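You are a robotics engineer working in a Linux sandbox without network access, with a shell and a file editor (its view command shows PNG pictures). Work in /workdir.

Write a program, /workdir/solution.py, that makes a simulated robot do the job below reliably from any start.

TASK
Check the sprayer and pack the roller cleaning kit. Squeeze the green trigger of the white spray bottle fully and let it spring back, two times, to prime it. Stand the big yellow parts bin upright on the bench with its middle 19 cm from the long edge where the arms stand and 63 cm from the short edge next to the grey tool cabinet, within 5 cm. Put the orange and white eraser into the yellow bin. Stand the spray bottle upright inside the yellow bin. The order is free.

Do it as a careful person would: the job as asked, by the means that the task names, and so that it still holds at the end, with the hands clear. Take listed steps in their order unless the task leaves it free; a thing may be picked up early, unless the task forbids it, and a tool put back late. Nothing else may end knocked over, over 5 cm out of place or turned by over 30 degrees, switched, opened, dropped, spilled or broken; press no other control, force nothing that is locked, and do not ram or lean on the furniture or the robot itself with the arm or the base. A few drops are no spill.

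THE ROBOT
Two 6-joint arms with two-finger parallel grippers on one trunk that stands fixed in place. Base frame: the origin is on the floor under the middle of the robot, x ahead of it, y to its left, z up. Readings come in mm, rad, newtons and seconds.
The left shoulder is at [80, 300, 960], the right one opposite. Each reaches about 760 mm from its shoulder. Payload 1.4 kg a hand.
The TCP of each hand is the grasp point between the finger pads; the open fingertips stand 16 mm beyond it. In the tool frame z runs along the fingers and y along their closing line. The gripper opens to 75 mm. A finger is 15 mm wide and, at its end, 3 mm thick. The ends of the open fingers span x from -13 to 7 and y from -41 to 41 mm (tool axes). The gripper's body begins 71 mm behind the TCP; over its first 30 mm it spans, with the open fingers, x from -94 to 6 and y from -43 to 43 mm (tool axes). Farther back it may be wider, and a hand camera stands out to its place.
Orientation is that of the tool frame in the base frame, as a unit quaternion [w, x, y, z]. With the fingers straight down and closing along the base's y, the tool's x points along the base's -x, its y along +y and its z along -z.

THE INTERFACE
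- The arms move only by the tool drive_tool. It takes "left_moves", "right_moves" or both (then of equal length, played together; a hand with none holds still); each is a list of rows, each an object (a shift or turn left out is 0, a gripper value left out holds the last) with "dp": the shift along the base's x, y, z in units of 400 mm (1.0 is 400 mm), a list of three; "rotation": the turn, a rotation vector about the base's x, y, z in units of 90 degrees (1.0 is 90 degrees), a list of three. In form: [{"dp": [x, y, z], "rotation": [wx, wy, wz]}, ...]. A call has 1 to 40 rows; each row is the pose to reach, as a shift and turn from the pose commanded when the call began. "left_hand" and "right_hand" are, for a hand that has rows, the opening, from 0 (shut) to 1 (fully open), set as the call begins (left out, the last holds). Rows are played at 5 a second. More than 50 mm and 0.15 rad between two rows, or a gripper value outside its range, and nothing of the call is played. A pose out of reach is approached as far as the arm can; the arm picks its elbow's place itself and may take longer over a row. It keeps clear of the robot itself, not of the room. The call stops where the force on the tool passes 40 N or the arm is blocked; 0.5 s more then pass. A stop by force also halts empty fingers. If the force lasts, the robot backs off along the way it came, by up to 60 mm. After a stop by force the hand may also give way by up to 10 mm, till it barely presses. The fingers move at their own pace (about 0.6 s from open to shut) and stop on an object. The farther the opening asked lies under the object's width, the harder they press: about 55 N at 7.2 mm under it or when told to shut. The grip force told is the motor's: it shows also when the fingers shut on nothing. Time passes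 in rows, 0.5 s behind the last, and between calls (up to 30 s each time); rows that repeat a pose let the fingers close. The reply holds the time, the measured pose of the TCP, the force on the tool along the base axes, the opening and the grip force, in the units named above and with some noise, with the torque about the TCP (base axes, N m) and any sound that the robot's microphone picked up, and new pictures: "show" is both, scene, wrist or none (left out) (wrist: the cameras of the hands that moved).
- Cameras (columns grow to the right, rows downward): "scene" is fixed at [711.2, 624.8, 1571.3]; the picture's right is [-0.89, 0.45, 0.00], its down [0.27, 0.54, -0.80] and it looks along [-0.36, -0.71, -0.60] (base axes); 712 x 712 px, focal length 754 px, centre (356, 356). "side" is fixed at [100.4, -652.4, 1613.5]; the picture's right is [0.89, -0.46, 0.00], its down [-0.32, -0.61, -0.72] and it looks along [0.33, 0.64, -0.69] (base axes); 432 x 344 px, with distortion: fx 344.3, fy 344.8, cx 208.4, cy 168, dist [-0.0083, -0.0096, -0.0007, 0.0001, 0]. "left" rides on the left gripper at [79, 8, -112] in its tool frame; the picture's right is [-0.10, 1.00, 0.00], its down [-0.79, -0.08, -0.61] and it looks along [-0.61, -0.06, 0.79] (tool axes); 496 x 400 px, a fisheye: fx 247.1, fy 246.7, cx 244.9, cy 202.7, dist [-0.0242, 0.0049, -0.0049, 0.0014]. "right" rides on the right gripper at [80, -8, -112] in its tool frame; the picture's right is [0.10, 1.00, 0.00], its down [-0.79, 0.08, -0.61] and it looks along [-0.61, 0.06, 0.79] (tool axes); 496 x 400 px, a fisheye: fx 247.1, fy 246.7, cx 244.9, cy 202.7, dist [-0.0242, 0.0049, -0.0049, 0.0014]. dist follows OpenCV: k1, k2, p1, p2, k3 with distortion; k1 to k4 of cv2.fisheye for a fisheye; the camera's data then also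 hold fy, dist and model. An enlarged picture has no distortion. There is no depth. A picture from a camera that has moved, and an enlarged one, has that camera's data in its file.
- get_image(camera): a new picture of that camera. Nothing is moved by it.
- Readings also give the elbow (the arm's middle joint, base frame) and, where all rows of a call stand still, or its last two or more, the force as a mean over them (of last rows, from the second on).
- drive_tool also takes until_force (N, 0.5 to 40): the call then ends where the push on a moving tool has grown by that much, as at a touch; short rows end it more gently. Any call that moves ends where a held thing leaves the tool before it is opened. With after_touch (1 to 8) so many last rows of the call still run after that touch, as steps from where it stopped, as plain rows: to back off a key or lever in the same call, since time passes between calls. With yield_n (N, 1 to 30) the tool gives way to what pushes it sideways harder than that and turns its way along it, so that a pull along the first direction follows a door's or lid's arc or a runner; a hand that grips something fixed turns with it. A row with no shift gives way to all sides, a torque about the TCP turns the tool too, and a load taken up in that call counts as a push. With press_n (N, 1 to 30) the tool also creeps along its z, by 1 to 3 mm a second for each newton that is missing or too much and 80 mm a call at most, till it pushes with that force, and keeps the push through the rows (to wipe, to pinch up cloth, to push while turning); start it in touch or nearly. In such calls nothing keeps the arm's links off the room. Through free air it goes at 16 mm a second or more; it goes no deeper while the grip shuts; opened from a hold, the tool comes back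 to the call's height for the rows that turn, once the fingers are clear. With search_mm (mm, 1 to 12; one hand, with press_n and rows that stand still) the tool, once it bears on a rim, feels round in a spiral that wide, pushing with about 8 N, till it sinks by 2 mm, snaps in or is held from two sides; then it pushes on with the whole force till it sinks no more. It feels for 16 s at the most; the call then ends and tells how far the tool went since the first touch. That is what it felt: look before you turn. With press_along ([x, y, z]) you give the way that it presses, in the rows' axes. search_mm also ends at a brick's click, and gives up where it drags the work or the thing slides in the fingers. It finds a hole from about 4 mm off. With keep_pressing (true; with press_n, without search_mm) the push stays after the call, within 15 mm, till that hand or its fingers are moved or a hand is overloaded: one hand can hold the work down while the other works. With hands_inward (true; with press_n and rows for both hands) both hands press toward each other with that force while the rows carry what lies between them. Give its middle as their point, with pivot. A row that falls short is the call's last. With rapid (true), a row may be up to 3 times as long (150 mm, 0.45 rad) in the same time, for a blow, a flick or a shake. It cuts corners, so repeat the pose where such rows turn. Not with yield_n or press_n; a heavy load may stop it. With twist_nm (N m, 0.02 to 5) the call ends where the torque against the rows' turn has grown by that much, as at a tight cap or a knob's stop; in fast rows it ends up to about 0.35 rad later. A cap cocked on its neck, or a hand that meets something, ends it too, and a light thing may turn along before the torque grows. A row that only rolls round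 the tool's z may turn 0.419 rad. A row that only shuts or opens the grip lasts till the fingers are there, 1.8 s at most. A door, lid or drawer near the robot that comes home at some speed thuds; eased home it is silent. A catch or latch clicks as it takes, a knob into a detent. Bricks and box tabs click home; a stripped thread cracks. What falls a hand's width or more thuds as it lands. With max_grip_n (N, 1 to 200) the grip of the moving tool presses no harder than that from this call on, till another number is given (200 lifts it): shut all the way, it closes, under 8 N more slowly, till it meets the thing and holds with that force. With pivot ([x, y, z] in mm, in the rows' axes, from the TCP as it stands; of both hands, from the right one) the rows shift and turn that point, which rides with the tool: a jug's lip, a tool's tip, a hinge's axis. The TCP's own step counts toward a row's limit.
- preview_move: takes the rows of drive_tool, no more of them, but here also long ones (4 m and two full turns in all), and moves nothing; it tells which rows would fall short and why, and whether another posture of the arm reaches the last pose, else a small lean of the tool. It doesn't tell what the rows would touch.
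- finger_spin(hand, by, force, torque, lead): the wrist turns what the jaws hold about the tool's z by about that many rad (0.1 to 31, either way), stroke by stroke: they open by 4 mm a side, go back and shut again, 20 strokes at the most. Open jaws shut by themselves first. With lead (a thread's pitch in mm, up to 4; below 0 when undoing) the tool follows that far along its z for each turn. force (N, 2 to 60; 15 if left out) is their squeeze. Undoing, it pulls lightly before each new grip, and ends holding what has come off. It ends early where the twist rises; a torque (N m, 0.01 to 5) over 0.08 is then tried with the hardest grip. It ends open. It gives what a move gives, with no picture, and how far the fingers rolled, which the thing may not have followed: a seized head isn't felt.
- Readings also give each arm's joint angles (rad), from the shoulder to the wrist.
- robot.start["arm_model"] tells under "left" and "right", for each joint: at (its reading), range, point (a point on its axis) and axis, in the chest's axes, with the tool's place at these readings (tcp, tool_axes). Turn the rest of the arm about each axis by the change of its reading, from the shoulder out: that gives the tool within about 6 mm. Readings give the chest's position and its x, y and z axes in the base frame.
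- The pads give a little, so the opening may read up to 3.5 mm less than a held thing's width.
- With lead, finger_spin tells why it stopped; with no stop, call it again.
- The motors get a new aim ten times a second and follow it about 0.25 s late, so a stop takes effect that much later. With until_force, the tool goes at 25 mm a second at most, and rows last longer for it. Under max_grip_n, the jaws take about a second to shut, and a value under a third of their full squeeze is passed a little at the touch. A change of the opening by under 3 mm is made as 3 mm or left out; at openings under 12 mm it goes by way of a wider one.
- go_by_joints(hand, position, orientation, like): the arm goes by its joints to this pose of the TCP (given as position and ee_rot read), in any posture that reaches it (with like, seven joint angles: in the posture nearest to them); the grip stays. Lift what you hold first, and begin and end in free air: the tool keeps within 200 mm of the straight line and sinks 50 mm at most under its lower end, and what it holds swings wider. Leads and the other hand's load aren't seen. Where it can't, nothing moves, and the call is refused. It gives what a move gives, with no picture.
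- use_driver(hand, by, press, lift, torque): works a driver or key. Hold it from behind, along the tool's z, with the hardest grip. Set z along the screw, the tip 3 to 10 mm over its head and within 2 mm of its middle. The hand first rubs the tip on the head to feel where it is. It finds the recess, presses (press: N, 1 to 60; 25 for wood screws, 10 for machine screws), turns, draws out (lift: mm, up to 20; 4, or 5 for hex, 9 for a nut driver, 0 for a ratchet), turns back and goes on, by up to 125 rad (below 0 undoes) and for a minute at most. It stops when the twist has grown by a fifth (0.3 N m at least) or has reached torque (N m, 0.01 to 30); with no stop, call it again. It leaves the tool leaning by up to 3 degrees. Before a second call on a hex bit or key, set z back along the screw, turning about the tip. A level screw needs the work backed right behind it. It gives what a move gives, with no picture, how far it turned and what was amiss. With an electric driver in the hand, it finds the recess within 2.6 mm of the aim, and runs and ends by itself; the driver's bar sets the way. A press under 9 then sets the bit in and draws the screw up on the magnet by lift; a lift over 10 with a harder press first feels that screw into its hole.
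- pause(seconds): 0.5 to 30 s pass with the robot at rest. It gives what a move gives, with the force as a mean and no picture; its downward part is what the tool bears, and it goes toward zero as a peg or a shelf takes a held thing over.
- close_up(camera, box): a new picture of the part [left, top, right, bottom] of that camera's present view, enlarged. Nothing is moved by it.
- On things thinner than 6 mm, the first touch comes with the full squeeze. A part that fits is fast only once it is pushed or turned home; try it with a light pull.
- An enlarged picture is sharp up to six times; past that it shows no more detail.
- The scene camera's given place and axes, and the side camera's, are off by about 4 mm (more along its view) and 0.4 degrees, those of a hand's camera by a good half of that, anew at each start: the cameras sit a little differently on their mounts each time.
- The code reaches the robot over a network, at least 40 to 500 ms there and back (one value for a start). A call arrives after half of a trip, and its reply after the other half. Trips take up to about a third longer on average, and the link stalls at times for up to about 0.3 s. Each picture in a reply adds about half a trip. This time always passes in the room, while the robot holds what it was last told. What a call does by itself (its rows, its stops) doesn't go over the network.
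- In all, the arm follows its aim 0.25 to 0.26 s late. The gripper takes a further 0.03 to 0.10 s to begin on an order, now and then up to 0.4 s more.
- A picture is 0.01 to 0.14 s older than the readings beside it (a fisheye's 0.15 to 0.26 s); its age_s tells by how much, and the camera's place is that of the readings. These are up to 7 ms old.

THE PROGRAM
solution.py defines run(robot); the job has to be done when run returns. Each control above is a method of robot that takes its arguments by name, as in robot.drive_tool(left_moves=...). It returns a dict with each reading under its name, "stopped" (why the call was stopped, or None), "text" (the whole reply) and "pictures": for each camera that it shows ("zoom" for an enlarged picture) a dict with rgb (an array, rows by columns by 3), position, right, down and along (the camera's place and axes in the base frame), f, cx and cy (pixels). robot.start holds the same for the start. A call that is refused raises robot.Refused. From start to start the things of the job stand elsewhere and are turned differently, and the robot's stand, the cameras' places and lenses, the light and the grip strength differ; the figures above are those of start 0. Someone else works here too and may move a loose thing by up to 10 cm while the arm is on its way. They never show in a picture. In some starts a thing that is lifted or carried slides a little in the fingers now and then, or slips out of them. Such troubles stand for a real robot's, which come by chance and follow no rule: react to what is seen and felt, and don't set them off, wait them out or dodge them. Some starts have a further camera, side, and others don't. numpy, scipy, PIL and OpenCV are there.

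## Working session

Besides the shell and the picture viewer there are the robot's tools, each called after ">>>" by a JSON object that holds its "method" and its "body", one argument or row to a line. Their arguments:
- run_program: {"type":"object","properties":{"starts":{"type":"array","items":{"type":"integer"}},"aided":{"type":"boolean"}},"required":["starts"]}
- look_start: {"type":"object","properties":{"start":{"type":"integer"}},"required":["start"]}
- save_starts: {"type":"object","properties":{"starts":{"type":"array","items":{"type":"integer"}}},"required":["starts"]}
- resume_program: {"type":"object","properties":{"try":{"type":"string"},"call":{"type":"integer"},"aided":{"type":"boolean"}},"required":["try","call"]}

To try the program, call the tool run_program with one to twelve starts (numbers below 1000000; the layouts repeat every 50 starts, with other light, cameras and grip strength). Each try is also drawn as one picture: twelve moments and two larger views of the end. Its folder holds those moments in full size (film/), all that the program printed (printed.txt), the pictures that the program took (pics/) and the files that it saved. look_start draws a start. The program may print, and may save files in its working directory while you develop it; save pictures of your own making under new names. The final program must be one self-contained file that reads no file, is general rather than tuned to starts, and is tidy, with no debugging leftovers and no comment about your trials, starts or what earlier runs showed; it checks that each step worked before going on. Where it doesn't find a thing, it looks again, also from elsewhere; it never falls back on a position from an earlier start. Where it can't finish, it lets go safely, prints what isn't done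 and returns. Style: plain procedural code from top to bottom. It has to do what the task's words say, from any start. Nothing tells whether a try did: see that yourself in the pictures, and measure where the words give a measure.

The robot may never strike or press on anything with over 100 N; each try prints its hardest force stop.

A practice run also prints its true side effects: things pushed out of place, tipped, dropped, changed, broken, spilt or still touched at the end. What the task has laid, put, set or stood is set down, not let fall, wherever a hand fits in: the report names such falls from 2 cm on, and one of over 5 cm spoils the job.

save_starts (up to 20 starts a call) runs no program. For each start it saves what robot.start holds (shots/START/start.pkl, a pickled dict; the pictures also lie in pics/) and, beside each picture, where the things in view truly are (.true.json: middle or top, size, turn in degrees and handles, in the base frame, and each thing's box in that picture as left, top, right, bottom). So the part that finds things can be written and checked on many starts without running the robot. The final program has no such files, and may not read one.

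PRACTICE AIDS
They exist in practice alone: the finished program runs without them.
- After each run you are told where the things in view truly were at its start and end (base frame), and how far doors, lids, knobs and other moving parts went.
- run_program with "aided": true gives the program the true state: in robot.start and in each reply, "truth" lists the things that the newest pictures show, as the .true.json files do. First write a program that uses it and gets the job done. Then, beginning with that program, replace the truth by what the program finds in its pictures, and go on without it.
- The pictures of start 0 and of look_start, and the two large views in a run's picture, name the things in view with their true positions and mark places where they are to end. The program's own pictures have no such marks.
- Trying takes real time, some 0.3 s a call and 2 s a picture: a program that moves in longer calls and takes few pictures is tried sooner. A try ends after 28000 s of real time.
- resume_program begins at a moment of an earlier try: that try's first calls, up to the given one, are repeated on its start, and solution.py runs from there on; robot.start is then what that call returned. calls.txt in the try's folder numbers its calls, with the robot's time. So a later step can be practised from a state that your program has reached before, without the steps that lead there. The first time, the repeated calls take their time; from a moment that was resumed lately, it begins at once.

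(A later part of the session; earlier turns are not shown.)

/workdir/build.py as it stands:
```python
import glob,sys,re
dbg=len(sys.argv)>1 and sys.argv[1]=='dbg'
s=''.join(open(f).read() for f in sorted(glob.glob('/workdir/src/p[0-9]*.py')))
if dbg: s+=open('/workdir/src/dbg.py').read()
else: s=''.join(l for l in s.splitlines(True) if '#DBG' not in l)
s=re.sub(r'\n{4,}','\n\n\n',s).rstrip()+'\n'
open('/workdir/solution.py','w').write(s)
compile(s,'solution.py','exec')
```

```bash
cd /workdir && grep -E 'SEAT|REST' runs/016_start158/dbg.txt | cut -c1-140; echo; for d in runs/010_start1 runs/011_start11 runs/012_start50 runs/013_start68; do echo == $d; grep -B4 -A1 'stopped in row 7 (left' $d/dbg.txt | grep -v TROUBLE | cut -c1-150 | head -6; done
```

```text
  #11 SEAT s 0.73 [-0.8  2.2  1. ] [-0.4 -1.4 -3.9] grip [0. 1.] T [544, 283] y111.0 t0 z860.0
  #12 SEAT s 0.82 [-0.5 -1.9 -1.7] [-1.1 -1.9  0.6] grip [0. 1.] T [540, 283] y111.0 t1 z892.0
  #13 SEAT s 0.81 [ 0.1 -0.1 -0.3] [-0.2 -0.2  0.2] grip [0. 1.] T [587, 413] y147.0 t1 z898.0
  #14 REST [ 0.2 -0.9 -1. ] T [591, 416] y148.0 t1 z860.0
  #28 REST [ 3.7  0.3 -0.1] T [576, -71] y-125.0 t0 z860.0
  #34 REST [-0.2 -0.2  0.9] T [525, -36] y145.0 t1 z864.0
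  #41 SEAT s 0.73 [-1.3  1.4 -0.3] [0.3 0.6 0.3] grip [1. 0.] T [594, 411] y141.0 t0 z860.0
  #42 SEAT s 0.69 [-4.6  0.5 -3. ] [0.3 2.  0.2] grip [1. 0.] T [593, 412] y141.0 t1 z894.0
  #44 SEAT s 0.66 [-4.   0.2 -2.9] [ 0.1  1.5 -0.6] grip [1. 0.] T [457, 110] y143.0 t1 z885.0
  #45 SEAT s 0.62 [-3.6  0.1 -2.2] [-0.1  0.8  0.4] grip [1. 0.] T [604, -95] y143.0 t2 z895.0
  #46 REST [-1.8 -1.6  9.8] T [612, -99] y143.0 t1 z864.0

== runs/010_start1
    t274 l [ 482.  236. 1064.] err [-1.9  0.  -2.3] [-0.4  0.5  0. ] lead [ 2. -0.  2.] F [-3. -0. -1.] op 68.1  
    t276 l [ 485.  236. 1067.] err [0.7 0.1 0.5] [ 0.3 -0.2 -0.1] lead [ 1. -0.  2.] F [-2.  0. -0.] op 68.1  
    t278 l [ 485.  236. 1067.]  lead [ 1. -0.  2.] F [-3. -0. -1.] op 32.5  
    t280 l [ 484.  237. 1069.] err [-0.4  0.5  2.1] [ 0.  -0.5  0. ] lead [ 5. -1. 61.] F [-1.  0. -8.] op 32.5  
    t282 l [ 485.  237. 1168.] err [ 0.6  0.4 62.8] [  1.4 -12.5  -0.2] lead [ 0. -1.  1.] F [ 2. -1.  2.] op 0.0 stopped in row 7 (left hand): the he
    t283 l [ 485.  236. 1168.] err [ 0.  -0.2  0. ] [ 0.1 -0.   0.1] lead [0. 0. 0.] F [-0. -0.  1.] op 0.0  
== runs/011_start11
    t304 l [ 575.  407. 1076.] err [-4.6 -1.5  1.2] [-0.2 -0.3 -0.1] lead [ 5.  1. -1.] F [-4. -1. -1.] op 67.8  
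    t305 l [ 579.  408. 1074.] err [-0.3 -0.4 -1.2] [0.1 0.3 0. ] lead [5. 2. 0.] F [-6.  0. -0.] op 67.8  
    t307 l [ 579.  408. 1075.]  lead [ 5.  2. -1.] F [-5. -1.  0.] op 32.6  
    t310 l [ 578.  408. 1078.] err [-0.6 -0.6  3.3] [-0.1 -0.8  0.1] lead [ 1.  1. 56.] F [ 1.  0. -9.] op 32.6  
    t312 l [ 574.  408. 1172.] err [-5.4 -0.5 58.8] [ -0.9 -11.1  -0.5] lead [3. 1. 1.] F [0. 0. 0.] op 0.0 stopped in row 7 (left hand): the held thi
    t314 l [ 574.  408. 1172.] err [0.1 0.  0. ] [-0.1 -0.   0.1] lead [-0.  0.  0.] F [-0. -0. -1.] op 0.0  
== runs/012_start50
    t210 l [ 544.  486. 1078.] err [-0.2  0.1 -1.4] [-0.2  0.2  0.2] lead [ 2.  1. -0.] F [-4. -3. -0.] op 67.7  
  #46 SEAT s 0.83 [-0.3  0.   1.2] [-0.4 -0.3  0.2] grip [-1.  0.] T [554, 484] y-21.0 t0 z860.0
    t212 l [ 544.  486. 1078.]  lead [2. 1. 0.] F [-3. -2. -0.] op 32.7  
    t215 l [ 545.  485. 1081.] err [ 0.7 -0.9  3.4] [ 0.2 -0.4 -0.1] lead [ 0.  1. 57.] F [-3. -1. -8.] op 32.7  
    t217 l [ 543.  484. 1170.] err [-1.1 -1.7 54.6] [ 6.4 -8.8  0.1] lead [-1. -0.  6.] F [2. 0. 2.] op 0.0 stopped in row 7 (left hand): the held thi
    t218 l [ 543.  484. 1170.] err [ 0.   0.  -0.1] [0. 0. 0.] lead [0. 0. 0.] F [-0.  0.  2.] op 0.0  
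== runs/013_start68
  #44 SEAT s 0.71 [-1.5 -0.  -1.8] [0.8 1.6 1.2] grip [1. 0.] T [572, 409] y140.0 t0 z860.0
    t218 l [ 572.  412. 1068.]  lead [ 2. -1. -2.] F [-4. -1. -0.] op 32.5  
    t220 l [ 572.  412. 1070.] err [ 0.  -0.6  2. ] [-0.  -0.1  0. ] lead [ 1.  0. 49.] F [-2. -1. -6.] op 32.5  
OUT OF REACH []
    t222 l [ 571.  412. 1149.] err [-0.9 -0.7 43.1] [ 4.6 -8.  -0.5] lead [0. 0. 0.] F [-2. -1. -3.] op 0.0 stopped in row 7 (left hand): the held thi
    t223 l [ 571.  412. 1149.] err [ 0.3  0.1 -0.4] [-0.2  0.1 -0. ] lead [-0. -0.  0.] F [ 0. -0.  1.] op 0.0  
```

```bash
cd /workdir && python3 build.py && cmp solution.py final_v1.py && grep -c DBG solution.py; wc -l solution.py
```

```text
0
1446 solution.py
```

>>> {"method": "run_program", "body": {
  "starts": [20,21,22,23,24,25,26,27,28,29,30,31]
}}

```text
start 20: the program ran to its end; ended at 47 s after 35 calls; force stops 0; side effects: none; picture: runs/017_start20/film.png
truly, at the start (base frame, mm): cleaner spray trigger middle [552.0, 281.0, 1085.0], turned to -0.0 degrees (shut 0.0, open 20.0); parts bin middle [576.0, -207.0, 922.0], turned 88.0 degrees; workbench front strip top [610.0, 250.0, 860.0], turned -90.0 degrees; eraser middle [627.0, 194.0, 866.0], turned -24.0 degrees; cleaner spray middle [588.0, 281.0, 995.0], turned 0.0 degrees
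truly, at the end (base frame, mm): cleaner spray trigger middle [552.0, 281.0, 1085.0], turned to -0.0 degrees (shut 0.0, open 20.0); parts bin middle [576.0, -207.0, 922.0], turned 88.0 degrees; workbench front strip top [610.0, 250.0, 860.0], turned -90.0 degrees; eraser middle [627.0, 194.0, 866.0], turned -24.0 degrees; cleaner spray middle [588.0, 281.0, 995.0], turned 0.0 degrees
truly, parts that move: cleaner spray trigger turns from 0 (shut) to 20 (open) degrees: -0 at the start, -0 to -0 on the way, -0 at the end
Trouble: a pose is out of the right arm's reach.
Trouble: a pose is out of the right arm's reach.
Trouble: a pose is out of the right arm's reach.
Trouble: a pose is out of the right arm's reach.
Trouble: a pose is out of the right arm's reach.
Trouble: a pose is out of the right arm's reach.
Trouble: a pose is out of the right arm's reach.
Trouble: a pose is out of the right arm's reach.
Trouble: a pose is out of the right arm's reach.
Trouble: a pose is out of the right arm's reach.
Not done: prime the sprayer, stand the bin at its place, put the eraser into the bin, stand the sprayer in the bin

start 21: the program ran to its end; ended at 220 s after 127 calls; force stops 0; side effects: none; picture: runs/017_start21/film.png
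truly, at the start (base frame, mm): cleaner spray trigger middle [553.0, 406.0, 1085.0], turned to -0.0 degrees (shut 0.0, open 20.0); parts bin middle [510.0, -134.0, 922.0], turned -88.0 degrees; workbench front strip top [510.0, 200.0, 860.0], turned -90.0 degrees; eraser middle [454.0, 216.0, 866.0], turned -140.0 degrees; cleaner spray middle [524.0, 384.0, 995.0], turned -142.0 degrees; yellow disc left tip middle [680.0, -384.0, 861.0], turned to -0.0 degrees (shut 0.0, open 50.0); yellow disc left wing middle [676.0, -409.0, 861.0], turned to -0.0 degrees (shut 0.0, open 50.0); small hex key middle [691.0, -181.0, 861.0], turned -75.0 degrees; yellow disc right tip middle [705.0, -375.0, 861.0], turned to -0.0 degrees (shut 0.0, open 50.0); blue disc right wing middle [695.0, -151.0, 861.0], turned to -0.0 degrees (shut 0.0, open 50.0); yellow scoring disc middle [707.0, -420.0, 861.0], turned 110.0 degrees; yellow disc right wing middle [724.0, -391.0, 861.0], turned to -0.0 degrees (shut 0.0, open 50.0); tommy bar middle [745.0, -270.0, 863.0], turned 8.0 degrees; blue disc right tip middle [719.0, -160.0, 861.0], turned to -0.0 degrees (shut 0.0, open 50.0); blue scoring disc middle [701.0, -118.0, 861.0], turned -50.0 degrees; blue disc left tip middle [739.0, -144.0, 861.0], turned to -0.0 degrees (shut 0.0, open 50.0)
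truly, at the end (base frame, mm): cleaner spray trigger middle [654.0, -53.0, 1089.0], turned to -0.0 degrees (shut 0.0, open 20.0); parts bin middle [572.0, -15.0, 922.0], turned -119.0 degrees; workbench front strip top [510.0, 200.0, 860.0], turned -90.0 degrees; eraser middle [517.0, 15.0, 870.0], turned 151.0 degrees; cleaner spray middle [622.0, -36.0, 999.0], turned 152.0 degrees
truly, parts that move: cleaner spray trigger turns from 0 (shut) to 20 (open) degrees: -0 at the start, -0 to 20 on the way, -0 at the end; yellow disc left tip turns from 0 (shut) to 50 (open) degrees: -0 at the start, -0 to -0 on the way, -0 at the end; yellow disc left wing turns from 0 (shut) to 50 (open) degrees: -0 at the start, -0 to -0 on the way, -0 at the end; yellow disc right tip turns from 0 (shut) to 50 (open) degrees: -0 at the start, -0 to -0 on the way, -0 at the end; blue disc right wing turns from 0 (shut) to 50 (open) degrees: -0 at the start, -0 to -0 on the way, -0 at the end; yellow disc right wing turns from 0 (shut) to 50 (open) degrees: -0 at the start, -0 to -0 on the way, -0 at the end; blue disc right tip turns from 0 (shut) to 50 (open) degrees: -0 at the start, -0 to -0 on the way, -0 at the end; blue disc left tip turns from 0 (shut) to 50 (open) degrees: -0 at the start, -0 to -0 on the way, -0 at the end
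Done: the sprayer is primed and stands, with the eraser, in the bin at its place.

start 22: the program ran to its end; ended at 258 s after 154 calls; force stops 0; side effects: none; picture: runs/017_start22/film.png
truly, at the start (base frame, mm): cleaner spray trigger middle [541.0, 301.0, 1085.0], turned to -0.0 degrees (shut 0.0, open 20.0); parts bin middle [468.0, -158.0, 922.0], turned 1.0 degrees; workbench front strip top [510.0, 150.0, 860.0], turned -90.0 degrees; eraser middle [422.0, 81.0, 866.0], turned -164.0 degrees; cleaner spray middle [521.0, 332.0, 995.0], turned 123.0 degrees; yellow disc left wing middle [676.0, -459.0, 861.0], turned to -0.0 degrees (shut 0.0, open 50.0); yellow disc left tip middle [680.0, -434.0, 861.0], turned to -0.0 degrees (shut 0.0, open 50.0); yellow disc right tip middle [705.0, -425.0, 861.0], turned to -0.0 degrees (shut 0.0, open 50.0); yellow scoring disc middle [707.0, -470.0, 861.0], turned 110.0 degrees; yellow disc right wing middle [724.0, -441.0, 861.0], turned to -0.0 degrees (shut 0.0, open 50.0); small hex key middle [691.0, -231.0, 861.0], turned -75.0 degrees; tommy bar middle [745.0, -320.0, 863.0], turned 8.0 degrees; blue disc right wing middle [695.0, -201.0, 861.0], turned to -0.0 degrees (shut 0.0, open 50.0); blue disc right tip middle [719.0, -210.0, 861.0], turned to -0.0 degrees (shut 0.0, open 50.0); blue scoring disc middle [701.0, -168.0, 861.0], turned -50.0 degrees; blue disc left tip middle [739.0, -194.0, 861.0], turned to -0.0 degrees (shut 0.0, open 50.0)
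truly, at the end (base frame, mm): cleaner spray trigger middle [630.0, -109.0, 1089.0], turned to -0.0 degrees (shut 0.0, open 20.0); parts bin middle [566.0, -53.0, 922.0], turned -125.0 degrees; workbench front strip top [510.0, 150.0, 860.0], turned -90.0 degrees; eraser middle [519.0, -20.0, 870.0], turned 145.0 degrees; cleaner spray middle [595.0, -98.0, 999.0], turned 163.0 degrees
truly, parts that move: cleaner spray trigger turns from 0 (shut) to 20 (open) degrees: -0 at the start, -0 to 20 on the way, -0 at the end; yellow disc left wing turns from 0 (shut) to 50 (open) degrees: -0 at the start, -0 to -0 on the way, -0 at the end; yellow disc left tip turns from 0 (shut) to 50 (open) degrees: -0 at the start, -0 to -0 on the way, -0 at the end; yellow disc right tip turns from 0 (shut) to 50 (open) degrees: -0 at the start, -0 to -0 on the way, -0 at the end; yellow disc right wing turns from 0 (shut) to 50 (open) degrees: -0 at the start, -0 to -0 on the way, -0 at the end; blue disc right wing turns from 0 (shut) to 50 (open) degrees: -0 at the start, -0 to -0 on the way, -0 at the end; blue disc right tip turns from 0 (shut) to 50 (open) degrees: -0 at the start, -0 to -0 on the way, -0 at the end; blue disc left tip turns from 0 (shut) to 50 (open) degrees: -0 at the start, -0 to -0 on the way, -0 at the end
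Done: the sprayer is primed and stands, with the eraser, in the bin at its place.

start 23: the program ran to its end; ended at 306 s after 142 calls; force stops 0; side effects: none; picture: runs/017_start23/film.png
truly, at the start (base frame, mm): cleaner spray trigger middle [636.0, 246.0, 1085.0], turned to -0.0 degrees (shut 0.0, open 20.0); parts bin middle [493.0, -283.0, 922.0], turned 88.0 degrees; workbench front strip top [510.0, 150.0, 860.0], turned -90.0 degrees; eraser middle [561.0, 120.0, 866.0], turned 138.0 degrees; cleaner spray middle [604.0, 265.0, 995.0], turned 150.0 degrees
truly, at the end (base frame, mm): cleaner spray trigger middle [640.0, -128.0, 1089.0], turned to -0.0 degrees (shut 0.0, open 20.0); parts bin middle [569.0, -81.0, 922.0], turned -129.0 degrees; workbench front strip top [510.0, 150.0, 860.0], turned -90.0 degrees; eraser middle [522.0, -43.0, 870.0], turned 141.0 degrees; cleaner spray middle [609.0, -108.0, 999.0], turned 148.0 degrees
truly, parts that move: cleaner spray trigger turns from 0 (shut) to 20 (open) degrees: -0 at the start, -0 to 20 on the way, -0 at the end; yellow disc left wing turns from 0 (shut) to 50 (open) degrees: -0 at the start, -0 to -0 on the way, -0 at the end; yellow disc left tip turns from 0 (shut) to 50 (open) degrees: -0 at the start, -0 to -0 on the way, -0 at the end; yellow disc right tip turns from 0 (shut) to 50 (open) degrees: -0 at the start, -0 to -0 on the way, -0 at the end; yellow disc right wing turns from 0 (shut) to 50 (open) degrees: -0 at the start, -0 to -0 on the way, -0 at the end; blue disc right wing turns from 0 (shut) to 50 (open) degrees: -0 at the start, -0 to -0 on the way, -0 at the end; left anvil wheel turns from 0 (shut) to 360 (open) degrees: -0 at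 the start, -0 to -0 on the way, -0 at the end; plain shaft turns from 0 (shut) to 360 (open) degrees: -0 at the start, -0 to -0 on the way, -0 at the end
Done: the sprayer is primed and stands, with the eraser, in the bin at its place.

start 24: the program ran to its end; ended at 343 s after 169 calls; force stops 0; side effects: none; picture: runs/017_start24/film.png
truly, at the start (base frame, mm): cleaner spray trigger middle [463.0, 239.0, 1085.0], turned to -0.0 degrees (shut 0.0, open 20.0); parts bin middle [504.0, -279.0, 922.0], turned 90.0 degrees; workbench front strip top [460.0, 150.0, 860.0], turned -90.0 degrees; eraser middle [429.0, 135.0, 866.0], turned 35.0 degrees; cleaner spray middle [426.0, 245.0, 995.0], turned 172.0 degrees; light test card middle [635.0, 480.0, 860.0], its own corners [[608.0, 523.0, 860.0], [614.0, 433.0, 860.0], [662.0, 437.0, 860.0], [656.0, 527.0, 860.0]], 100% lying open; left anvil wheel middle [800.0, 290.0, 912.0], turned to -0.0 degrees (shut 0.0, open 360.0); medium test card middle [635.0, 590.0, 860.0], its own corners [[616.0, 637.0, 860.0], [606.0, 548.0, 860.0], [654.0, 543.0, 860.0], [664.0, 632.0, 860.0]], 100% lying open; plain shaft middle [800.0, 150.0, 912.0], turned to -0.0 degrees (shut 0.0, open 360.0); grooved roller middle [800.0, 142.0, 912.0], turned to -0.0 degrees (shut 0.0, open 360.0); roller sleeve middle [800.0, 141.0, 912.0], slid to 0.0 (shut 0.0, open 55.0); bone folder middle [724.0, 575.0, 863.0], turned -78.0 degrees; left feed wheel middle [868.0, 284.0, 912.0], turned to -0.0 degrees (shut 0.0, open 360.0); left wheel carriage middle [872.0, 291.0, 915.0], slid to 0.0 (shut -30.0, open 22.0); red disc left wing middle [843.0, 150.0, 918.0], turned to -0.0 degrees (shut 0.0, open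 50.0); lock nut middle [868.0, 171.0, 908.0], turned -52.0 degrees
truly, at the end (base frame, mm): cleaner spray trigger middle [598.0, -107.0, 1089.0], turned to -0.0 degrees (shut 0.0, open 20.0); parts bin middle [514.0, -76.0, 922.0], turned -129.0 degrees; workbench front strip top [460.0, 150.0, 860.0], turned -90.0 degrees; eraser middle [461.0, -36.0, 870.0], turned -39.0 degrees; cleaner spray middle [566.0, -89.0, 999.0], turned 150.0 degrees; small hex key middle [641.0, -231.0, 861.0], turned -75.0 degrees; blue disc right wing middle [645.0, -201.0, 861.0], turned to -0.0 degrees (shut 0.0, open 50.0); blue scoring disc middle [651.0, -168.0, 861.0], turned -50.0 degrees; blue disc right tip middle [669.0, -210.0, 861.0], turned to -0.0 degrees (shut 0.0, open 50.0)
truly, parts that move: cleaner spray trigger turns from 0 (shut) to 20 (open) degrees: -0 at the start, -0 to 20 on the way, -0 at the end; left anvil wheel turns from 0 (shut) to 360 (open) degrees: -0 at the start, -0 to -0 on the way, -0 at the end; plain shaft turns from 0 (shut) to 360 (open) degrees: -0 at the start, -0 to -0 on the way, -0 at the end; grooved roller turns from 0 (shut) to 360 (open) degrees: -0 at the start, -0 to -0 on the way, -0 at the end; roller sleeve slides from 0 (shut) to 55 (open) mm: 0 at the start, 0 to 0 on the way, 0 at the end; left feed wheel turns from 0 (shut) to 360 (open) degrees: -0 at the start, -0 to -0 on the way, -0 at the end; left wheel carriage slides from -30 (shut) to 22 (open) mm: 0 at the start, 0 to 0 on the way, 0 at the end; red disc left wing turns from 0 (shut) to 50 (open) degrees: -0 at the start, -0 to -0 on the way, -0 at the end
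Trouble: the eraser is not where it was seen.
Done: the sprayer is primed and stands, with the eraser, in the bin at its place.

start 25: the program ran to its end; ended at 288 s after 187 calls; force stops 0; side effects: none; picture: runs/017_start25/film.png
truly, at the start (base frame, mm): cleaner spray trigger middle [460.0, 258.0, 1085.0], turned to -0.0 degrees (shut 0.0, open 20.0); parts bin middle [440.0, -283.0, 922.0], turned -1.0 degrees; workbench front strip top [460.0, 200.0, 860.0], turned -90.0 degrees; eraser middle [505.0, 189.0, 866.0], turned 152.0 degrees; cleaner spray middle [480.0, 288.0, 995.0], turned 57.0 degrees; yellow disc left tip middle [630.0, -384.0, 861.0], turned to -0.0 degrees (shut 0.0, open 50.0); yellow disc left wing middle [626.0, -409.0, 861.0], turned to -0.0 degrees (shut 0.0, open 50.0); small hex key middle [641.0, -181.0, 861.0], turned -75.0 degrees; yellow disc right tip middle [655.0, -375.0, 861.0], turned to -0.0 degrees (shut 0.0, open 50.0); yellow scoring disc middle [657.0, -420.0, 861.0], turned 110.0 degrees; yellow disc right wing middle [674.0, -391.0, 861.0], turned to -0.0 degrees (shut 0.0, open 50.0); blue disc right wing middle [645.0, -151.0, 861.0], turned to -0.0 degrees (shut 0.0, open 50.0); tommy bar middle [695.0, -270.0, 863.0], turned 8.0 degrees; blue disc right tip middle [669.0, -160.0, 861.0], turned to -0.0 degrees (shut 0.0, open 50.0); blue scoring disc middle [651.0, -118.0, 861.0], turned -50.0 degrees; blue disc left tip middle [689.0, -144.0, 861.0], turned to -0.0 degrees (shut 0.0, open 50.0)
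truly, at the end (base frame, mm): cleaner spray trigger middle [531.0, -33.0, 1089.0], turned to -0.0 degrees (shut 0.0, open 20.0); parts bin middle [522.0, -18.0, 922.0], turned -112.0 degrees; workbench front strip top [460.0, 200.0, 860.0], turned -90.0 degrees; eraser middle [464.0, 3.0, 870.0], turned 159.0 degrees; cleaner spray middle [565.0, -46.0, 999.0], turned -22.0 degrees; small hex key middle [641.0, -181.0, 861.0], turned -75.0 degrees; blue disc right wing middle [645.0, -151.0, 861.0], turned to -0.0 degrees (shut 0.0, open 50.0); blue scoring disc middle [651.0, -118.0, 861.0], turned -50.0 degrees
truly, parts that move: cleaner spray trigger turns from 0 (shut) to 20 (open) degrees: -0 at the start, -0 to 20 on the way, -0 at the end; yellow disc left tip turns from 0 (shut) to 50 (open) degrees: -0 at the start, -0 to -0 on the way, -0 at the end; yellow disc left wing turns from 0 (shut) to 50 (open) degrees: -0 at the start, -0 to -0 on the way, -0 at the end; yellow disc right tip turns from 0 (shut) to 50 (open) degrees: -0 at the start, -0 to -0 on the way, -0 at the end; yellow disc right wing turns from 0 (shut) to 50 (open) degrees: -0 at the start, -0 to -0 on the way, -0 at the end; blue disc right wing turns from 0 (shut) to 50 (open) degrees: -0 at the start, -0 to -0 on the way, -0 at the end; blue disc right tip turns from 0 (shut) to 50 (open) degrees: -0 at the start, -0 to -0 on the way, -0 at the end; blue disc left tip turns from 0 (shut) to 50 (open) degrees: -0 at the start, -0 to -0 on the way, -0 at the end
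Trouble: the left arm was stopped in row 21 (left hand): the held thing left the tool; the commanded pose is now the measured one.
Done: the sprayer is primed and stands, with the eraser, in the bin at its place.

start 26: the program ran to its end; ended at 310 s after 180 calls; force stops 0; side effects: none; picture: runs/017_start26/film.png
truly, at the start (base frame, mm): cleaner spray trigger middle [614.0, 264.0, 1085.0], turned to -0.0 degrees (shut 0.0, open 20.0); parts bin middle [526.0, -321.0, 922.0], turned 91.0 degrees; workbench front strip top [510.0, 150.0, 860.0], turned -90.0 degrees; eraser middle [555.0, 146.0, 866.0], turned 130.0 degrees; cleaner spray middle [634.0, 295.0, 995.0], turned 57.0 degrees; light test card middle [685.0, 480.0, 860.0], its own corners [[658.0, 523.0, 860.0], [664.0, 433.0, 860.0], [712.0, 437.0, 860.0], [706.0, 527.0, 860.0]], 100% lying open; small hex key middle [691.0, -231.0, 861.0], turned -75.0 degrees; yellow disc left tip middle [680.0, -434.0, 861.0], turned to -0.0 degrees (shut 0.0, open 50.0); blue disc right wing middle [695.0, -201.0, 861.0], turned to -0.0 degrees (shut 0.0, open 50.0); yellow disc left wing middle [676.0, -459.0, 861.0], turned to -0.0 degrees (shut 0.0, open 50.0); medium test card middle [685.0, 590.0, 860.0], its own corners [[666.0, 637.0, 860.0], [656.0, 548.0, 860.0], [704.0, 543.0, 860.0], [714.0, 632.0, 860.0]], 100% lying open; blue scoring disc middle [701.0, -168.0, 861.0], turned -50.0 degrees; yellow disc right tip middle [705.0, -425.0, 861.0], turned to -0.0 degrees (shut 0.0, open 50.0); blue disc right tip middle [719.0, -210.0, 861.0], turned to -0.0 degrees (shut 0.0, open 50.0); yellow scoring disc middle [707.0, -470.0, 861.0], turned 110.0 degrees; tommy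 bar middle [745.0, -320.0, 863.0], turned 8.0 degrees
truly, at the end (base frame, mm): cleaner spray trigger middle [586.0, -46.0, 1089.0], turned to -0.0 degrees (shut 0.0, open 20.0); parts bin middle [577.0, -68.0, 922.0], turned -122.0 degrees; workbench front strip top [510.0, 150.0, 860.0], turned -90.0 degrees; eraser middle [527.0, -37.0, 870.0], turned 149.0 degrees; cleaner spray middle [615.0, -69.0, 999.0], turned -38.0 degrees
truly, parts that move: cleaner spray trigger turns from 0 (shut) to 20 (open) degrees: -0 at the start, -0 to 20 on the way, -0 at the end; yellow disc left tip turns from 0 (shut) to 50 (open) degrees: -0 at the start, -0 to -0 on the way, -0 at the end; blue disc right wing turns from 0 (shut) to 50 (open) degrees: -0 at the start, -0 to -0 on the way, -0 at the end; yellow disc left wing turns from 0 (shut) to 50 (open) degrees: -0 at the start, -0 to -0 on the way, -0 at the end; yellow disc right tip turns from 0 (shut) to 50 (open) degrees: -0 at the start, -0 to -0 on the way, -0 at the end; blue disc right tip turns from 0 (shut) to 50 (open) degrees: -0 at the start, -0 to -0 on the way, -0 at the end; yellow disc right wing turns from 0 (shut) to 50 (open) degrees: -0 at the start, -0 to -0 on the way, -0 at the end; blue disc left tip turns from 0 (shut) to 50 (open) degrees: -0 at the start, -0 to -0 on the way, -0 at the end
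Trouble: the bin is not where it was seen.
Done: the sprayer is primed and stands, with the eraser, in the bin at its place.

start 27: the program ran to its end; ended at 245 s after 140 calls; force stops 0; side effects: none; picture: runs/017_start27/film.png
truly, at the start (base frame, mm): cleaner spray trigger middle [614.0, 283.0, 1085.0], turned to -0.0 degrees (shut 0.0, open 20.0); parts bin middle [480.0, -220.0, 922.0], turned -90.0 degrees; workbench front strip top [460.0, 200.0, 860.0], turned -90.0 degrees; eraser middle [421.0, 169.0, 866.0], turned -168.0 degrees; cleaner spray middle [588.0, 258.0, 995.0], turned -136.0 degrees; small hex key middle [641.0, -181.0, 861.0], turned -75.0 degrees; blue disc right wing middle [645.0, -151.0, 861.0], turned to -0.0 degrees (shut 0.0, open 50.0); blue scoring disc middle [651.0, -118.0, 861.0], turned -50.0 degrees; blue disc right tip middle [669.0, -160.0, 861.0], turned to -0.0 degrees (shut 0.0, open 50.0); yellow disc left tip middle [630.0, -384.0, 861.0], turned to -0.0 degrees (shut 0.0, open 50.0); yellow disc left wing middle [626.0, -409.0, 861.0], turned to -0.0 degrees (shut 0.0, open 50.0); yellow disc right tip middle [655.0, -375.0, 861.0], turned to -0.0 degrees (shut 0.0, open 50.0); blue disc left tip middle [689.0, -144.0, 861.0], turned to -0.0 degrees (shut 0.0, open 50.0); tommy bar middle [695.0, -270.0, 863.0], turned 8.0 degrees; blue disc left wing middle [685.0, -119.0, 861.0], turned to -0.0 degrees (shut 0.0, open 50.0); light test card middle [635.0, 530.0, 860.0], its own corners [[608.0, 573.0, 860.0], [614.0, 483.0, 860.0], [662.0, 487.0, 860.0], [656.0, 577.0, 860.0]], 100% lying open
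truly, at the end (base frame, mm): cleaner spray trigger middle [615.0, -54.0, 1089.0], turned to -0.0 degrees (shut 0.0, open 20.0); parts bin middle [532.0, -14.0, 922.0], turned -125.0 degrees; workbench front strip top [460.0, 200.0, 860.0], turned -90.0 degrees; eraser middle [484.0, 21.0, 870.0], turned 145.0 degrees; cleaner spray middle [587.0, -31.0, 999.0], turned 140.0 degrees; small hex key middle [641.0, -181.0, 861.0], turned -75.0 degrees; blue disc right wing middle [645.0, -151.0, 861.0], turned to -0.0 degrees (shut 0.0, open 50.0); blue scoring disc middle [651.0, -118.0, 861.0], turned -50.0 degrees
truly, parts that move: cleaner spray trigger turns from 0 (shut) to 20 (open) degrees: -0 at the start, -0 to 20 on the way, -0 at the end; blue disc right wing turns from 0 (shut) to 50 (open) degrees: -0 at the start, -0 to -0 on the way, -0 at the end; blue disc right tip turns from 0 (shut) to 50 (open) degrees: -0 at the start, -0 to -0 on the way, -0 at the end; yellow disc left tip turns from 0 (shut) to 50 (open) degrees: -0 at the start, -0 to -0 on the way, -0 at the end; yellow disc left wing turns from 0 (shut) to 50 (open) degrees: -0 at the start, -0 to -0 on the way, -0 at the end; yellow disc right tip turns from 0 (shut) to 50 (open) degrees: -0 at the start, -0 to -0 on the way, -0 at the end; blue disc left tip turns from 0 (shut) to 50 (open) degrees: -0 at the start, -0 to -0 on the way, -0 at the end; blue disc left wing turns from 0 (shut) to 50 (open) degrees: -0 at the start, -0 to -0 on the way, -0 at the end
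Trouble: the bin is not where it was seen.
Done: the sprayer is primed and stands, with the eraser, in the bin at its place.

start 28: the simulator could not run this start; take another

start 29: the program ran to its end; ended at 171 s after 115 calls; force stops 0; side effects: none; picture: runs/017_start29/film.png
truly, at the start (base frame, mm): cleaner spray trigger middle [407.0, 291.0, 1085.0], turned to -0.0 degrees (shut 0.0, open 20.0); parts bin middle [495.0, -259.0, 922.0], turned 179.0 degrees; workbench front strip top [460.0, 150.0, 860.0], turned -90.0 degrees; eraser middle [396.0, 125.0, 866.0], turned 175.0 degrees; cleaner spray middle [437.0, 270.0, 995.0], turned -35.0 degrees; light test card middle [635.0, 480.0, 860.0], its own corners [[608.0, 523.0, 860.0], [614.0, 433.0, 860.0], [662.0, 437.0, 860.0], [656.0, 527.0, 860.0]], 100% lying open; medium test card middle [635.0, 590.0, 860.0], its own corners [[616.0, 637.0, 860.0], [606.0, 548.0, 860.0], [654.0, 543.0, 860.0], [664.0, 632.0, 860.0]], 100% lying open; small hex key middle [641.0, -231.0, 861.0], turned -75.0 degrees; yellow disc left tip middle [630.0, -434.0, 861.0], turned to -0.0 degrees (shut 0.0, open 50.0); blue disc right wing middle [645.0, -201.0, 861.0], turned to -0.0 degrees (shut 0.0, open 50.0); yellow disc left wing middle [626.0, -459.0, 861.0], turned to -0.0 degrees (shut 0.0, open 50.0); blue scoring disc middle [651.0, -168.0, 861.0], turned -50.0 degrees; yellow disc right tip middle [655.0, -425.0, 861.0], turned to -0.0 degrees (shut 0.0, open 50.0); blue disc right tip middle [669.0, -210.0, 861.0], turned to -0.0 degrees (shut 0.0, open 50.0); bone folder middle [724.0, 575.0, 863.0], turned -78.0 degrees; heavy test card middle [635.0, 700.0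, 860.0], its own corners [[609.0, 744.0, 860.0], [613.0, 654.0, 860.0], [661.0, 656.0, 860.0], [657.0, 746.0, 860.0]], 100% lying open
truly, at the end (base frame, mm): cleaner spray trigger middle [397.0, 282.0, 1085.0], turned to -0.0 degrees (shut 0.0, open 20.0); parts bin middle [495.0, -259.0, 922.0], turned 179.0 degrees; workbench front strip top [460.0, 150.0, 860.0], turned -90.0 degrees; eraser middle [396.0, 125.0, 866.0], turned 175.0 degrees; cleaner spray middle [431.0, 269.0, 995.0], turned -21.0 degrees; small hex key middle [641.0, -231.0, 861.0], turned -75.0 degrees; yellow disc left tip middle [630.0, -434.0, 861.0], turned to -0.0 degrees (shut 0.0, open 50.0); blue disc right wing middle [645.0, -201.0, 861.0], turned to -0.0 degrees (shut 0.0, open 50.0); yellow disc left wing middle [626.0, -459.0, 861.0], turned to -0.0 degrees (shut 0.0, open 50.0); blue scoring disc middle [651.0, -168.0, 861.0], turned -50.0 degrees; yellow disc right tip middle [655.0, -425.0, 861.0], turned to -0.0 degrees (shut 0.0, open 50.0); blue disc right tip middle [669.0, -210.0, 861.0], turned to -0.0 degrees (shut 0.0, open 50.0); light test card middle [635.0, 480.0, 860.0], its own corners [[608.0, 523.0, 860.0], [614.0, 433.0, 860.0], [662.0, 437.0, 860.0], [656.0, 527.0, 860.0]], 100% lying open; yellow scoring disc middle [657.0, -470.0, 861.0], turned 110.0 degrees; tommy bar middle [695.0, -320.0, 863.0], turned 8.0 degrees
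truly, parts that move: cleaner spray trigger turns from 0 (shut) to 20 (open) degrees: -0 at the start, -0 to -0 on the way, -0 at the end; yellow disc left tip turns from 0 (shut) to 50 (open) degrees: -0 at the start, -0 to -0 on the way, -0 at the end; blue disc right wing turns from 0 (shut) to 50 (open) degrees: -0 at the start, -0 to -0 on the way, -0 at the end; yellow disc left wing turns from 0 (shut) to 50 (open) degrees: -0 at the start, -0 to -0 on the way, -0 at the end; yellow disc right tip turns from 0 (shut) to 50 (open) degrees: -0 at the start, -0 to -0 on the way, -0 at the end; blue disc right tip turns from 0 (shut) to 50 (open) degrees: -0 at the start, -0 to -0 on the way, -0 at the end; yellow disc right wing turns from 0 (shut) to 50 (open) degrees: -0 at the start, -0 to -0 on the way, -0 at the end; blue disc left tip turns from 0 (shut) to 50 (open) degrees: -0 at the start, -0 to -0 on the way, -0 at the end
Trouble: a pose is out of the right arm's reach.
Trouble: a pose is out of the right arm's reach.
Trouble: a pose is out of the right arm's reach.
Trouble: a pose is out of the right arm's reach.
Trouble: a pose is out of the right arm's reach.
Trouble: a pose is out of the right arm's reach.
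Trouble: a pose is out of the right arm's reach.
Trouble: a pose is out of the right arm's reach.
Trouble: a pose is out of the right arm's reach.
Trouble: a pose is out of the right arm's reach.
Not done: prime the sprayer, stand the bin at its place, put the eraser into the bin, stand the sprayer in the bin

start 30: the program ran to its end; ended at 247 s after 143 calls; force stops 0; side effects: none; picture: runs/017_start30/film.png
truly, at the start (base frame, mm): cleaner spray trigger middle [667.0, 306.0, 1085.0], turned to -0.0 degrees (shut 0.0, open 20.0); parts bin middle [524.0, -266.0, 922.0], turned 178.0 degrees; workbench front strip top [510.0, 150.0, 860.0], turned -90.0 degrees; eraser middle [453.0, 257.0, 866.0], turned 132.0 degrees; cleaner spray middle [631.0, 297.0, 995.0], turned -165.0 degrees; light test card middle [685.0, 480.0, 860.0], its own corners [[658.0, 523.0, 860.0], [664.0, 433.0, 860.0], [712.0, 437.0, 860.0], [706.0, 527.0, 860.0]], 100% lying open; small hex key middle [691.0, -231.0, 861.0], turned -75.0 degrees; yellow disc left tip middle [680.0, -434.0, 861.0], turned to -0.0 degrees (shut 0.0, open 50.0); yellow disc left wing middle [676.0, -459.0, 861.0], turned to -0.0 degrees (shut 0.0, open 50.0); blue disc right wing middle [695.0, -201.0, 861.0], turned to -0.0 degrees (shut 0.0, open 50.0); medium test card middle [685.0, 590.0, 860.0], its own corners [[666.0, 637.0, 860.0], [656.0, 548.0, 860.0], [704.0, 543.0, 860.0], [714.0, 632.0, 860.0]], 100% lying open; blue scoring disc middle [701.0, -168.0, 861.0], turned -50.0 degrees; yellow disc right tip middle [705.0, -425.0, 861.0], turned to -0.0 degrees (shut 0.0, open 50.0); blue disc right tip middle [719.0, -210.0, 861.0], turned to -0.0 degrees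 (shut 0.0, open 50.0); yellow scoring disc middle [707.0, -470.0, 861.0], turned 110.0 degrees; tommy bar middle [745.0, -320.0, 863.0], turned 8.0 degrees
truly, at the end (base frame, mm): cleaner spray trigger middle [637.0, -99.0, 1089.0], turned to -0.0 degrees (shut 0.0, open 20.0); parts bin middle [557.0, -59.0, 922.0], turned -129.0 degrees; workbench front strip top [510.0, 150.0, 860.0], turned -90.0 degrees; eraser middle [511.0, -22.0, 870.0], turned 141.0 degrees; cleaner spray middle [611.0, -74.0, 999.0], turned 137.0 degrees
truly, parts that move: cleaner spray trigger turns from 0 (shut) to 20 (open) degrees: -0 at the start, -0 to 20 on the way, -0 at the end; yellow disc left tip turns from 0 (shut) to 50 (open) degrees: -0 at the start, -0 to -0 on the way, -0 at the end; yellow disc left wing turns from 0 (shut) to 50 (open) degrees: -0 at the start, -0 to -0 on the way, -0 at the end; blue disc right wing turns from 0 (shut) to 50 (open) degrees: -0 at the start, -0 to -0 on the way, -0 at the end; yellow disc right tip turns from 0 (shut) to 50 (open) degrees: -0 at the start, -0 to -0 on the way, -0 at the end; blue disc right tip turns from 0 (shut) to 50 (open) degrees: -0 at the start, -0 to -0 on the way, -0 at the end; yellow disc right wing turns from 0 (shut) to 50 (open) degrees: -0 at the start, -0 to -0 on the way, -0 at the end; blue disc left tip turns from 0 (shut) to 50 (open) degrees: -0 at the start, -0 to -0 on the way, -0 at the end
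Trouble: the fingers did not close on the bin.
Done: the sprayer is primed and stands, with the eraser, in the bin at its place.

start 31: the program ran to its end; ended at 300 s after 172 calls; force stops 0; side effects: none; picture: runs/017_start31/film.png
truly, at the start (base frame, mm): cleaner spray trigger middle [593.0, 142.0, 1085.0], turned to -0.0 degrees (shut 0.0, open 20.0); parts bin middle [480.0, -220.0, 922.0], turned -90.0 degrees; workbench front strip top [460.0, 200.0, 860.0], turned -90.0 degrees; eraser middle [468.0, 209.0, 866.0], turned 52.0 degrees; cleaner spray middle [577.0, 175.0, 995.0], turned 116.0 degrees; small hex key middle [641.0, -181.0, 861.0], turned -75.0 degrees; blue disc right wing middle [645.0, -151.0, 861.0], turned to -0.0 degrees (shut 0.0, open 50.0); blue scoring disc middle [651.0, -118.0, 861.0], turned -50.0 degrees; blue disc right tip middle [669.0, -160.0, 861.0], turned to -0.0 degrees (shut 0.0, open 50.0); yellow disc left tip middle [630.0, -384.0, 861.0], turned to -0.0 degrees (shut 0.0, open 50.0); yellow disc left wing middle [626.0, -409.0, 861.0], turned to -0.0 degrees (shut 0.0, open 50.0); yellow disc right tip middle [655.0, -375.0, 861.0], turned to -0.0 degrees (shut 0.0, open 50.0); blue disc left tip middle [689.0, -144.0, 861.0], turned to -0.0 degrees (shut 0.0, open 50.0); tommy bar middle [695.0, -270.0, 863.0], turned 8.0 degrees; blue disc left wing middle [685.0, -119.0, 861.0], turned to -0.0 degrees (shut 0.0, open 50.0); light test card middle [635.0, 530.0, 860.0], its own corners [[608.0, 573.0, 860.0], [614.0, 483.0, 860.0], [662.0, 487.0, 860.0], [656.0, 577.0, 860.0]], 100% lying open
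truly, at the end (base frame, mm): cleaner spray trigger middle [573.0, -107.0, 1089.0], turned to -0.0 degrees (shut 0.0, open 20.0); parts bin middle [516.0, -44.0, 922.0], turned -130.0 degrees; workbench front strip top [460.0, 200.0, 860.0], turned -90.0 degrees; eraser middle [478.0, -11.0, 870.0], turned 50.0 degrees; cleaner spray middle [538.0, -96.0, 999.0], turned 162.0 degrees; small hex key middle [641.0, -181.0, 861.0], turned -75.0 degrees; blue disc right wing middle [645.0, -151.0, 861.0], turned to -0.0 degrees (shut 0.0, open 50.0); blue scoring disc middle [651.0, -118.0, 861.0], turned -50.0 degrees
truly, parts that move: cleaner spray trigger turns from 0 (shut) to 20 (open) degrees: -0 at the start, -0 to 20 on the way, -0 at the end; blue disc right wing turns from 0 (shut) to 50 (open) degrees: -0 at the start, -0 to -0 on the way, -0 at the end; blue disc right tip turns from 0 (shut) to 50 (open) degrees: -0 at the start, -0 to -0 on the way, -0 at the end; yellow disc left tip turns from 0 (shut) to 50 (open) degrees: -0 at the start, -0 to -0 on the way, -0 at the end; yellow disc left wing turns from 0 (shut) to 50 (open) degrees: -0 at the start, -0 to -0 on the way, -0 at the end; yellow disc right tip turns from 0 (shut) to 50 (open) degrees: -0 at the start, -0 to -0 on the way, -0 at the end; blue disc left tip turns from 0 (shut) to 50 (open) degrees: -0 at the start, -0 to -0 on the way, -0 at the end; blue disc left wing turns from 0 (shut) to 50 (open) degrees: -0 at the start, -0 to -0 on the way, -0 at the end
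Trouble: the eraser is not where it was seen.
Done: the sprayer is primed and stands, with the eraser, in the bin at its place.
```

View /workdir/runs/017_start29/film.png

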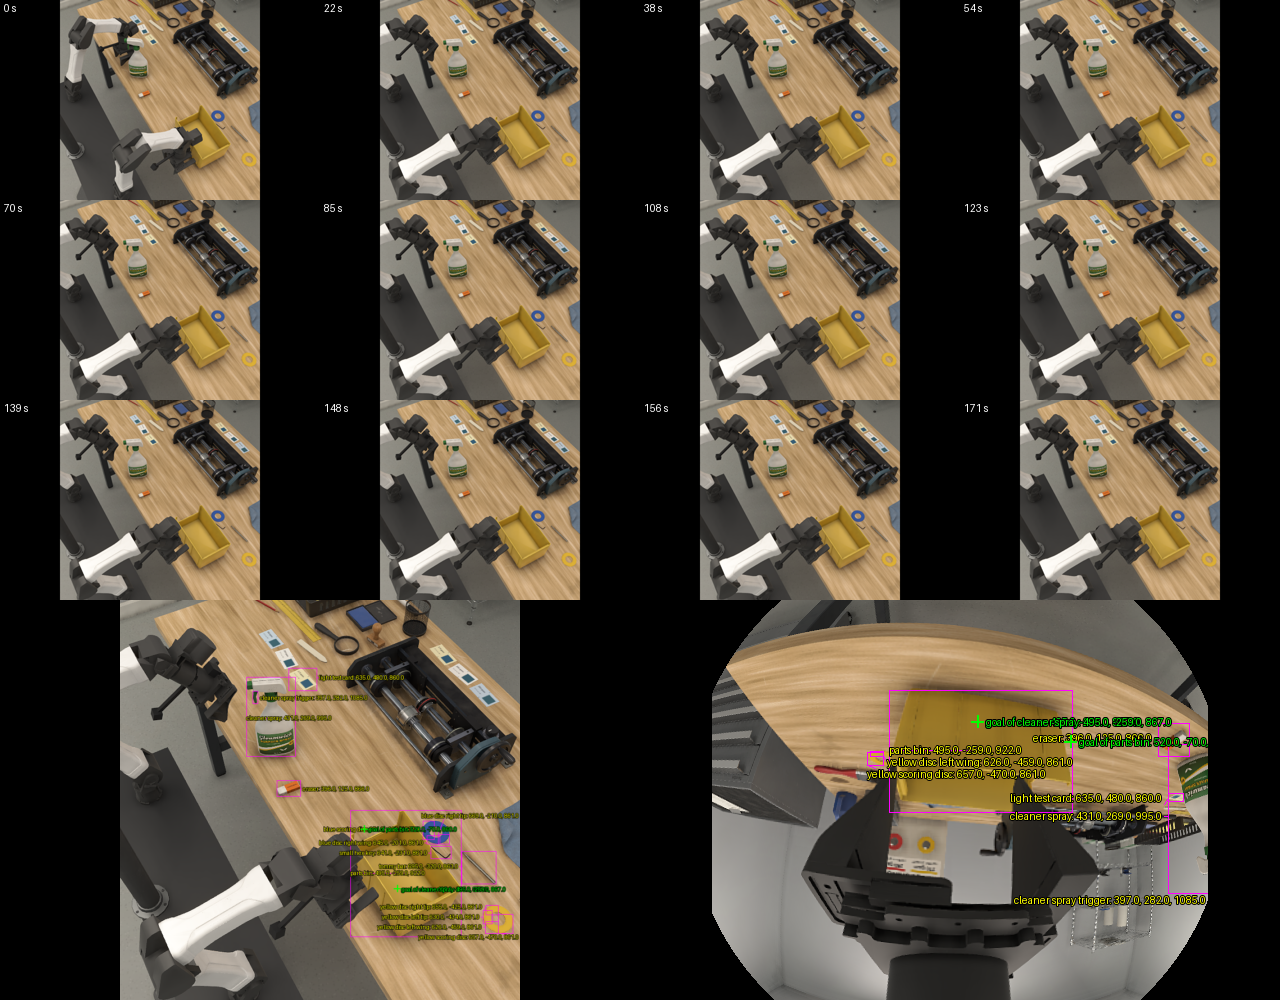

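View /workdir/runs/017_start20/film.png

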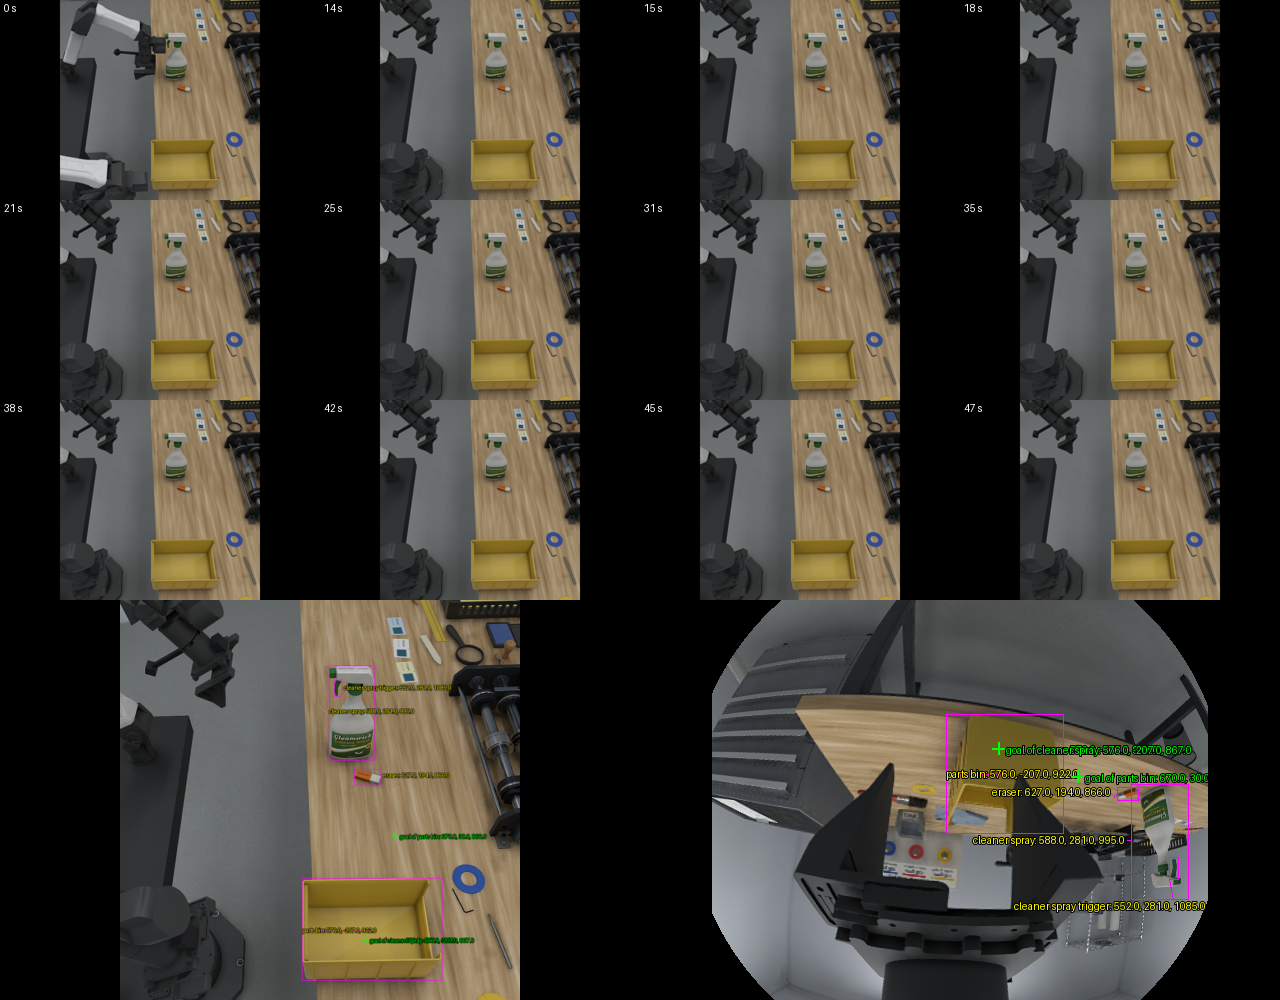

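>>> {"method": "save_starts", "body": {
  "starts": [20,21,22,23,24,25,26,27,29,30,31]
}}

```text
shots/20: start.pkl, pics/000_scene.true.json, pics/000_right.true.json, pics/000_left.true.json, pics/000_side.true.json
shots/21: start.pkl, pics/000_scene.true.json, pics/000_right.true.json, pics/000_left.true.json, pics/000_side.true.json
shots/22: start.pkl, pics/000_scene.true.json, pics/000_right.true.json, pics/000_left.true.json, pics/000_side.true.json
shots/23: start.pkl, pics/000_scene.true.json, pics/000_right.true.json, pics/000_left.true.json, pics/000_side.true.json
shots/24: start.pkl, pics/000_scene.true.json, pics/000_right.true.json, pics/000_left.true.json, pics/000_side.true.json
shots/25: start.pkl, pics/000_scene.true.json, pics/000_right.true.json, pics/000_left.true.json, pics/000_side.true.json
shots/26: start.pkl, pics/000_scene.true.json, pics/000_right.true.json, pics/000_left.true.json, pics/000_side.true.json
shots/27: start.pkl, pics/000_scene.true.json, pics/000_right.true.json, pics/000_left.true.json, pics/000_side.true.json
shots/29: start.pkl, pics/000_scene.true.json, pics/000_right.true.json, pics/000_left.true.json, pics/000_side.true.json
shots/30: start.pkl, pics/000_scene.true.json, pics/000_right.true.json, pics/000_left.true.json, pics/000_side.true.json
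shots/31: start.pkl, pics/000_scene.true.json, pics/000_right.true.json, pics/000_left.true.json, pics/000_side.true.json
```

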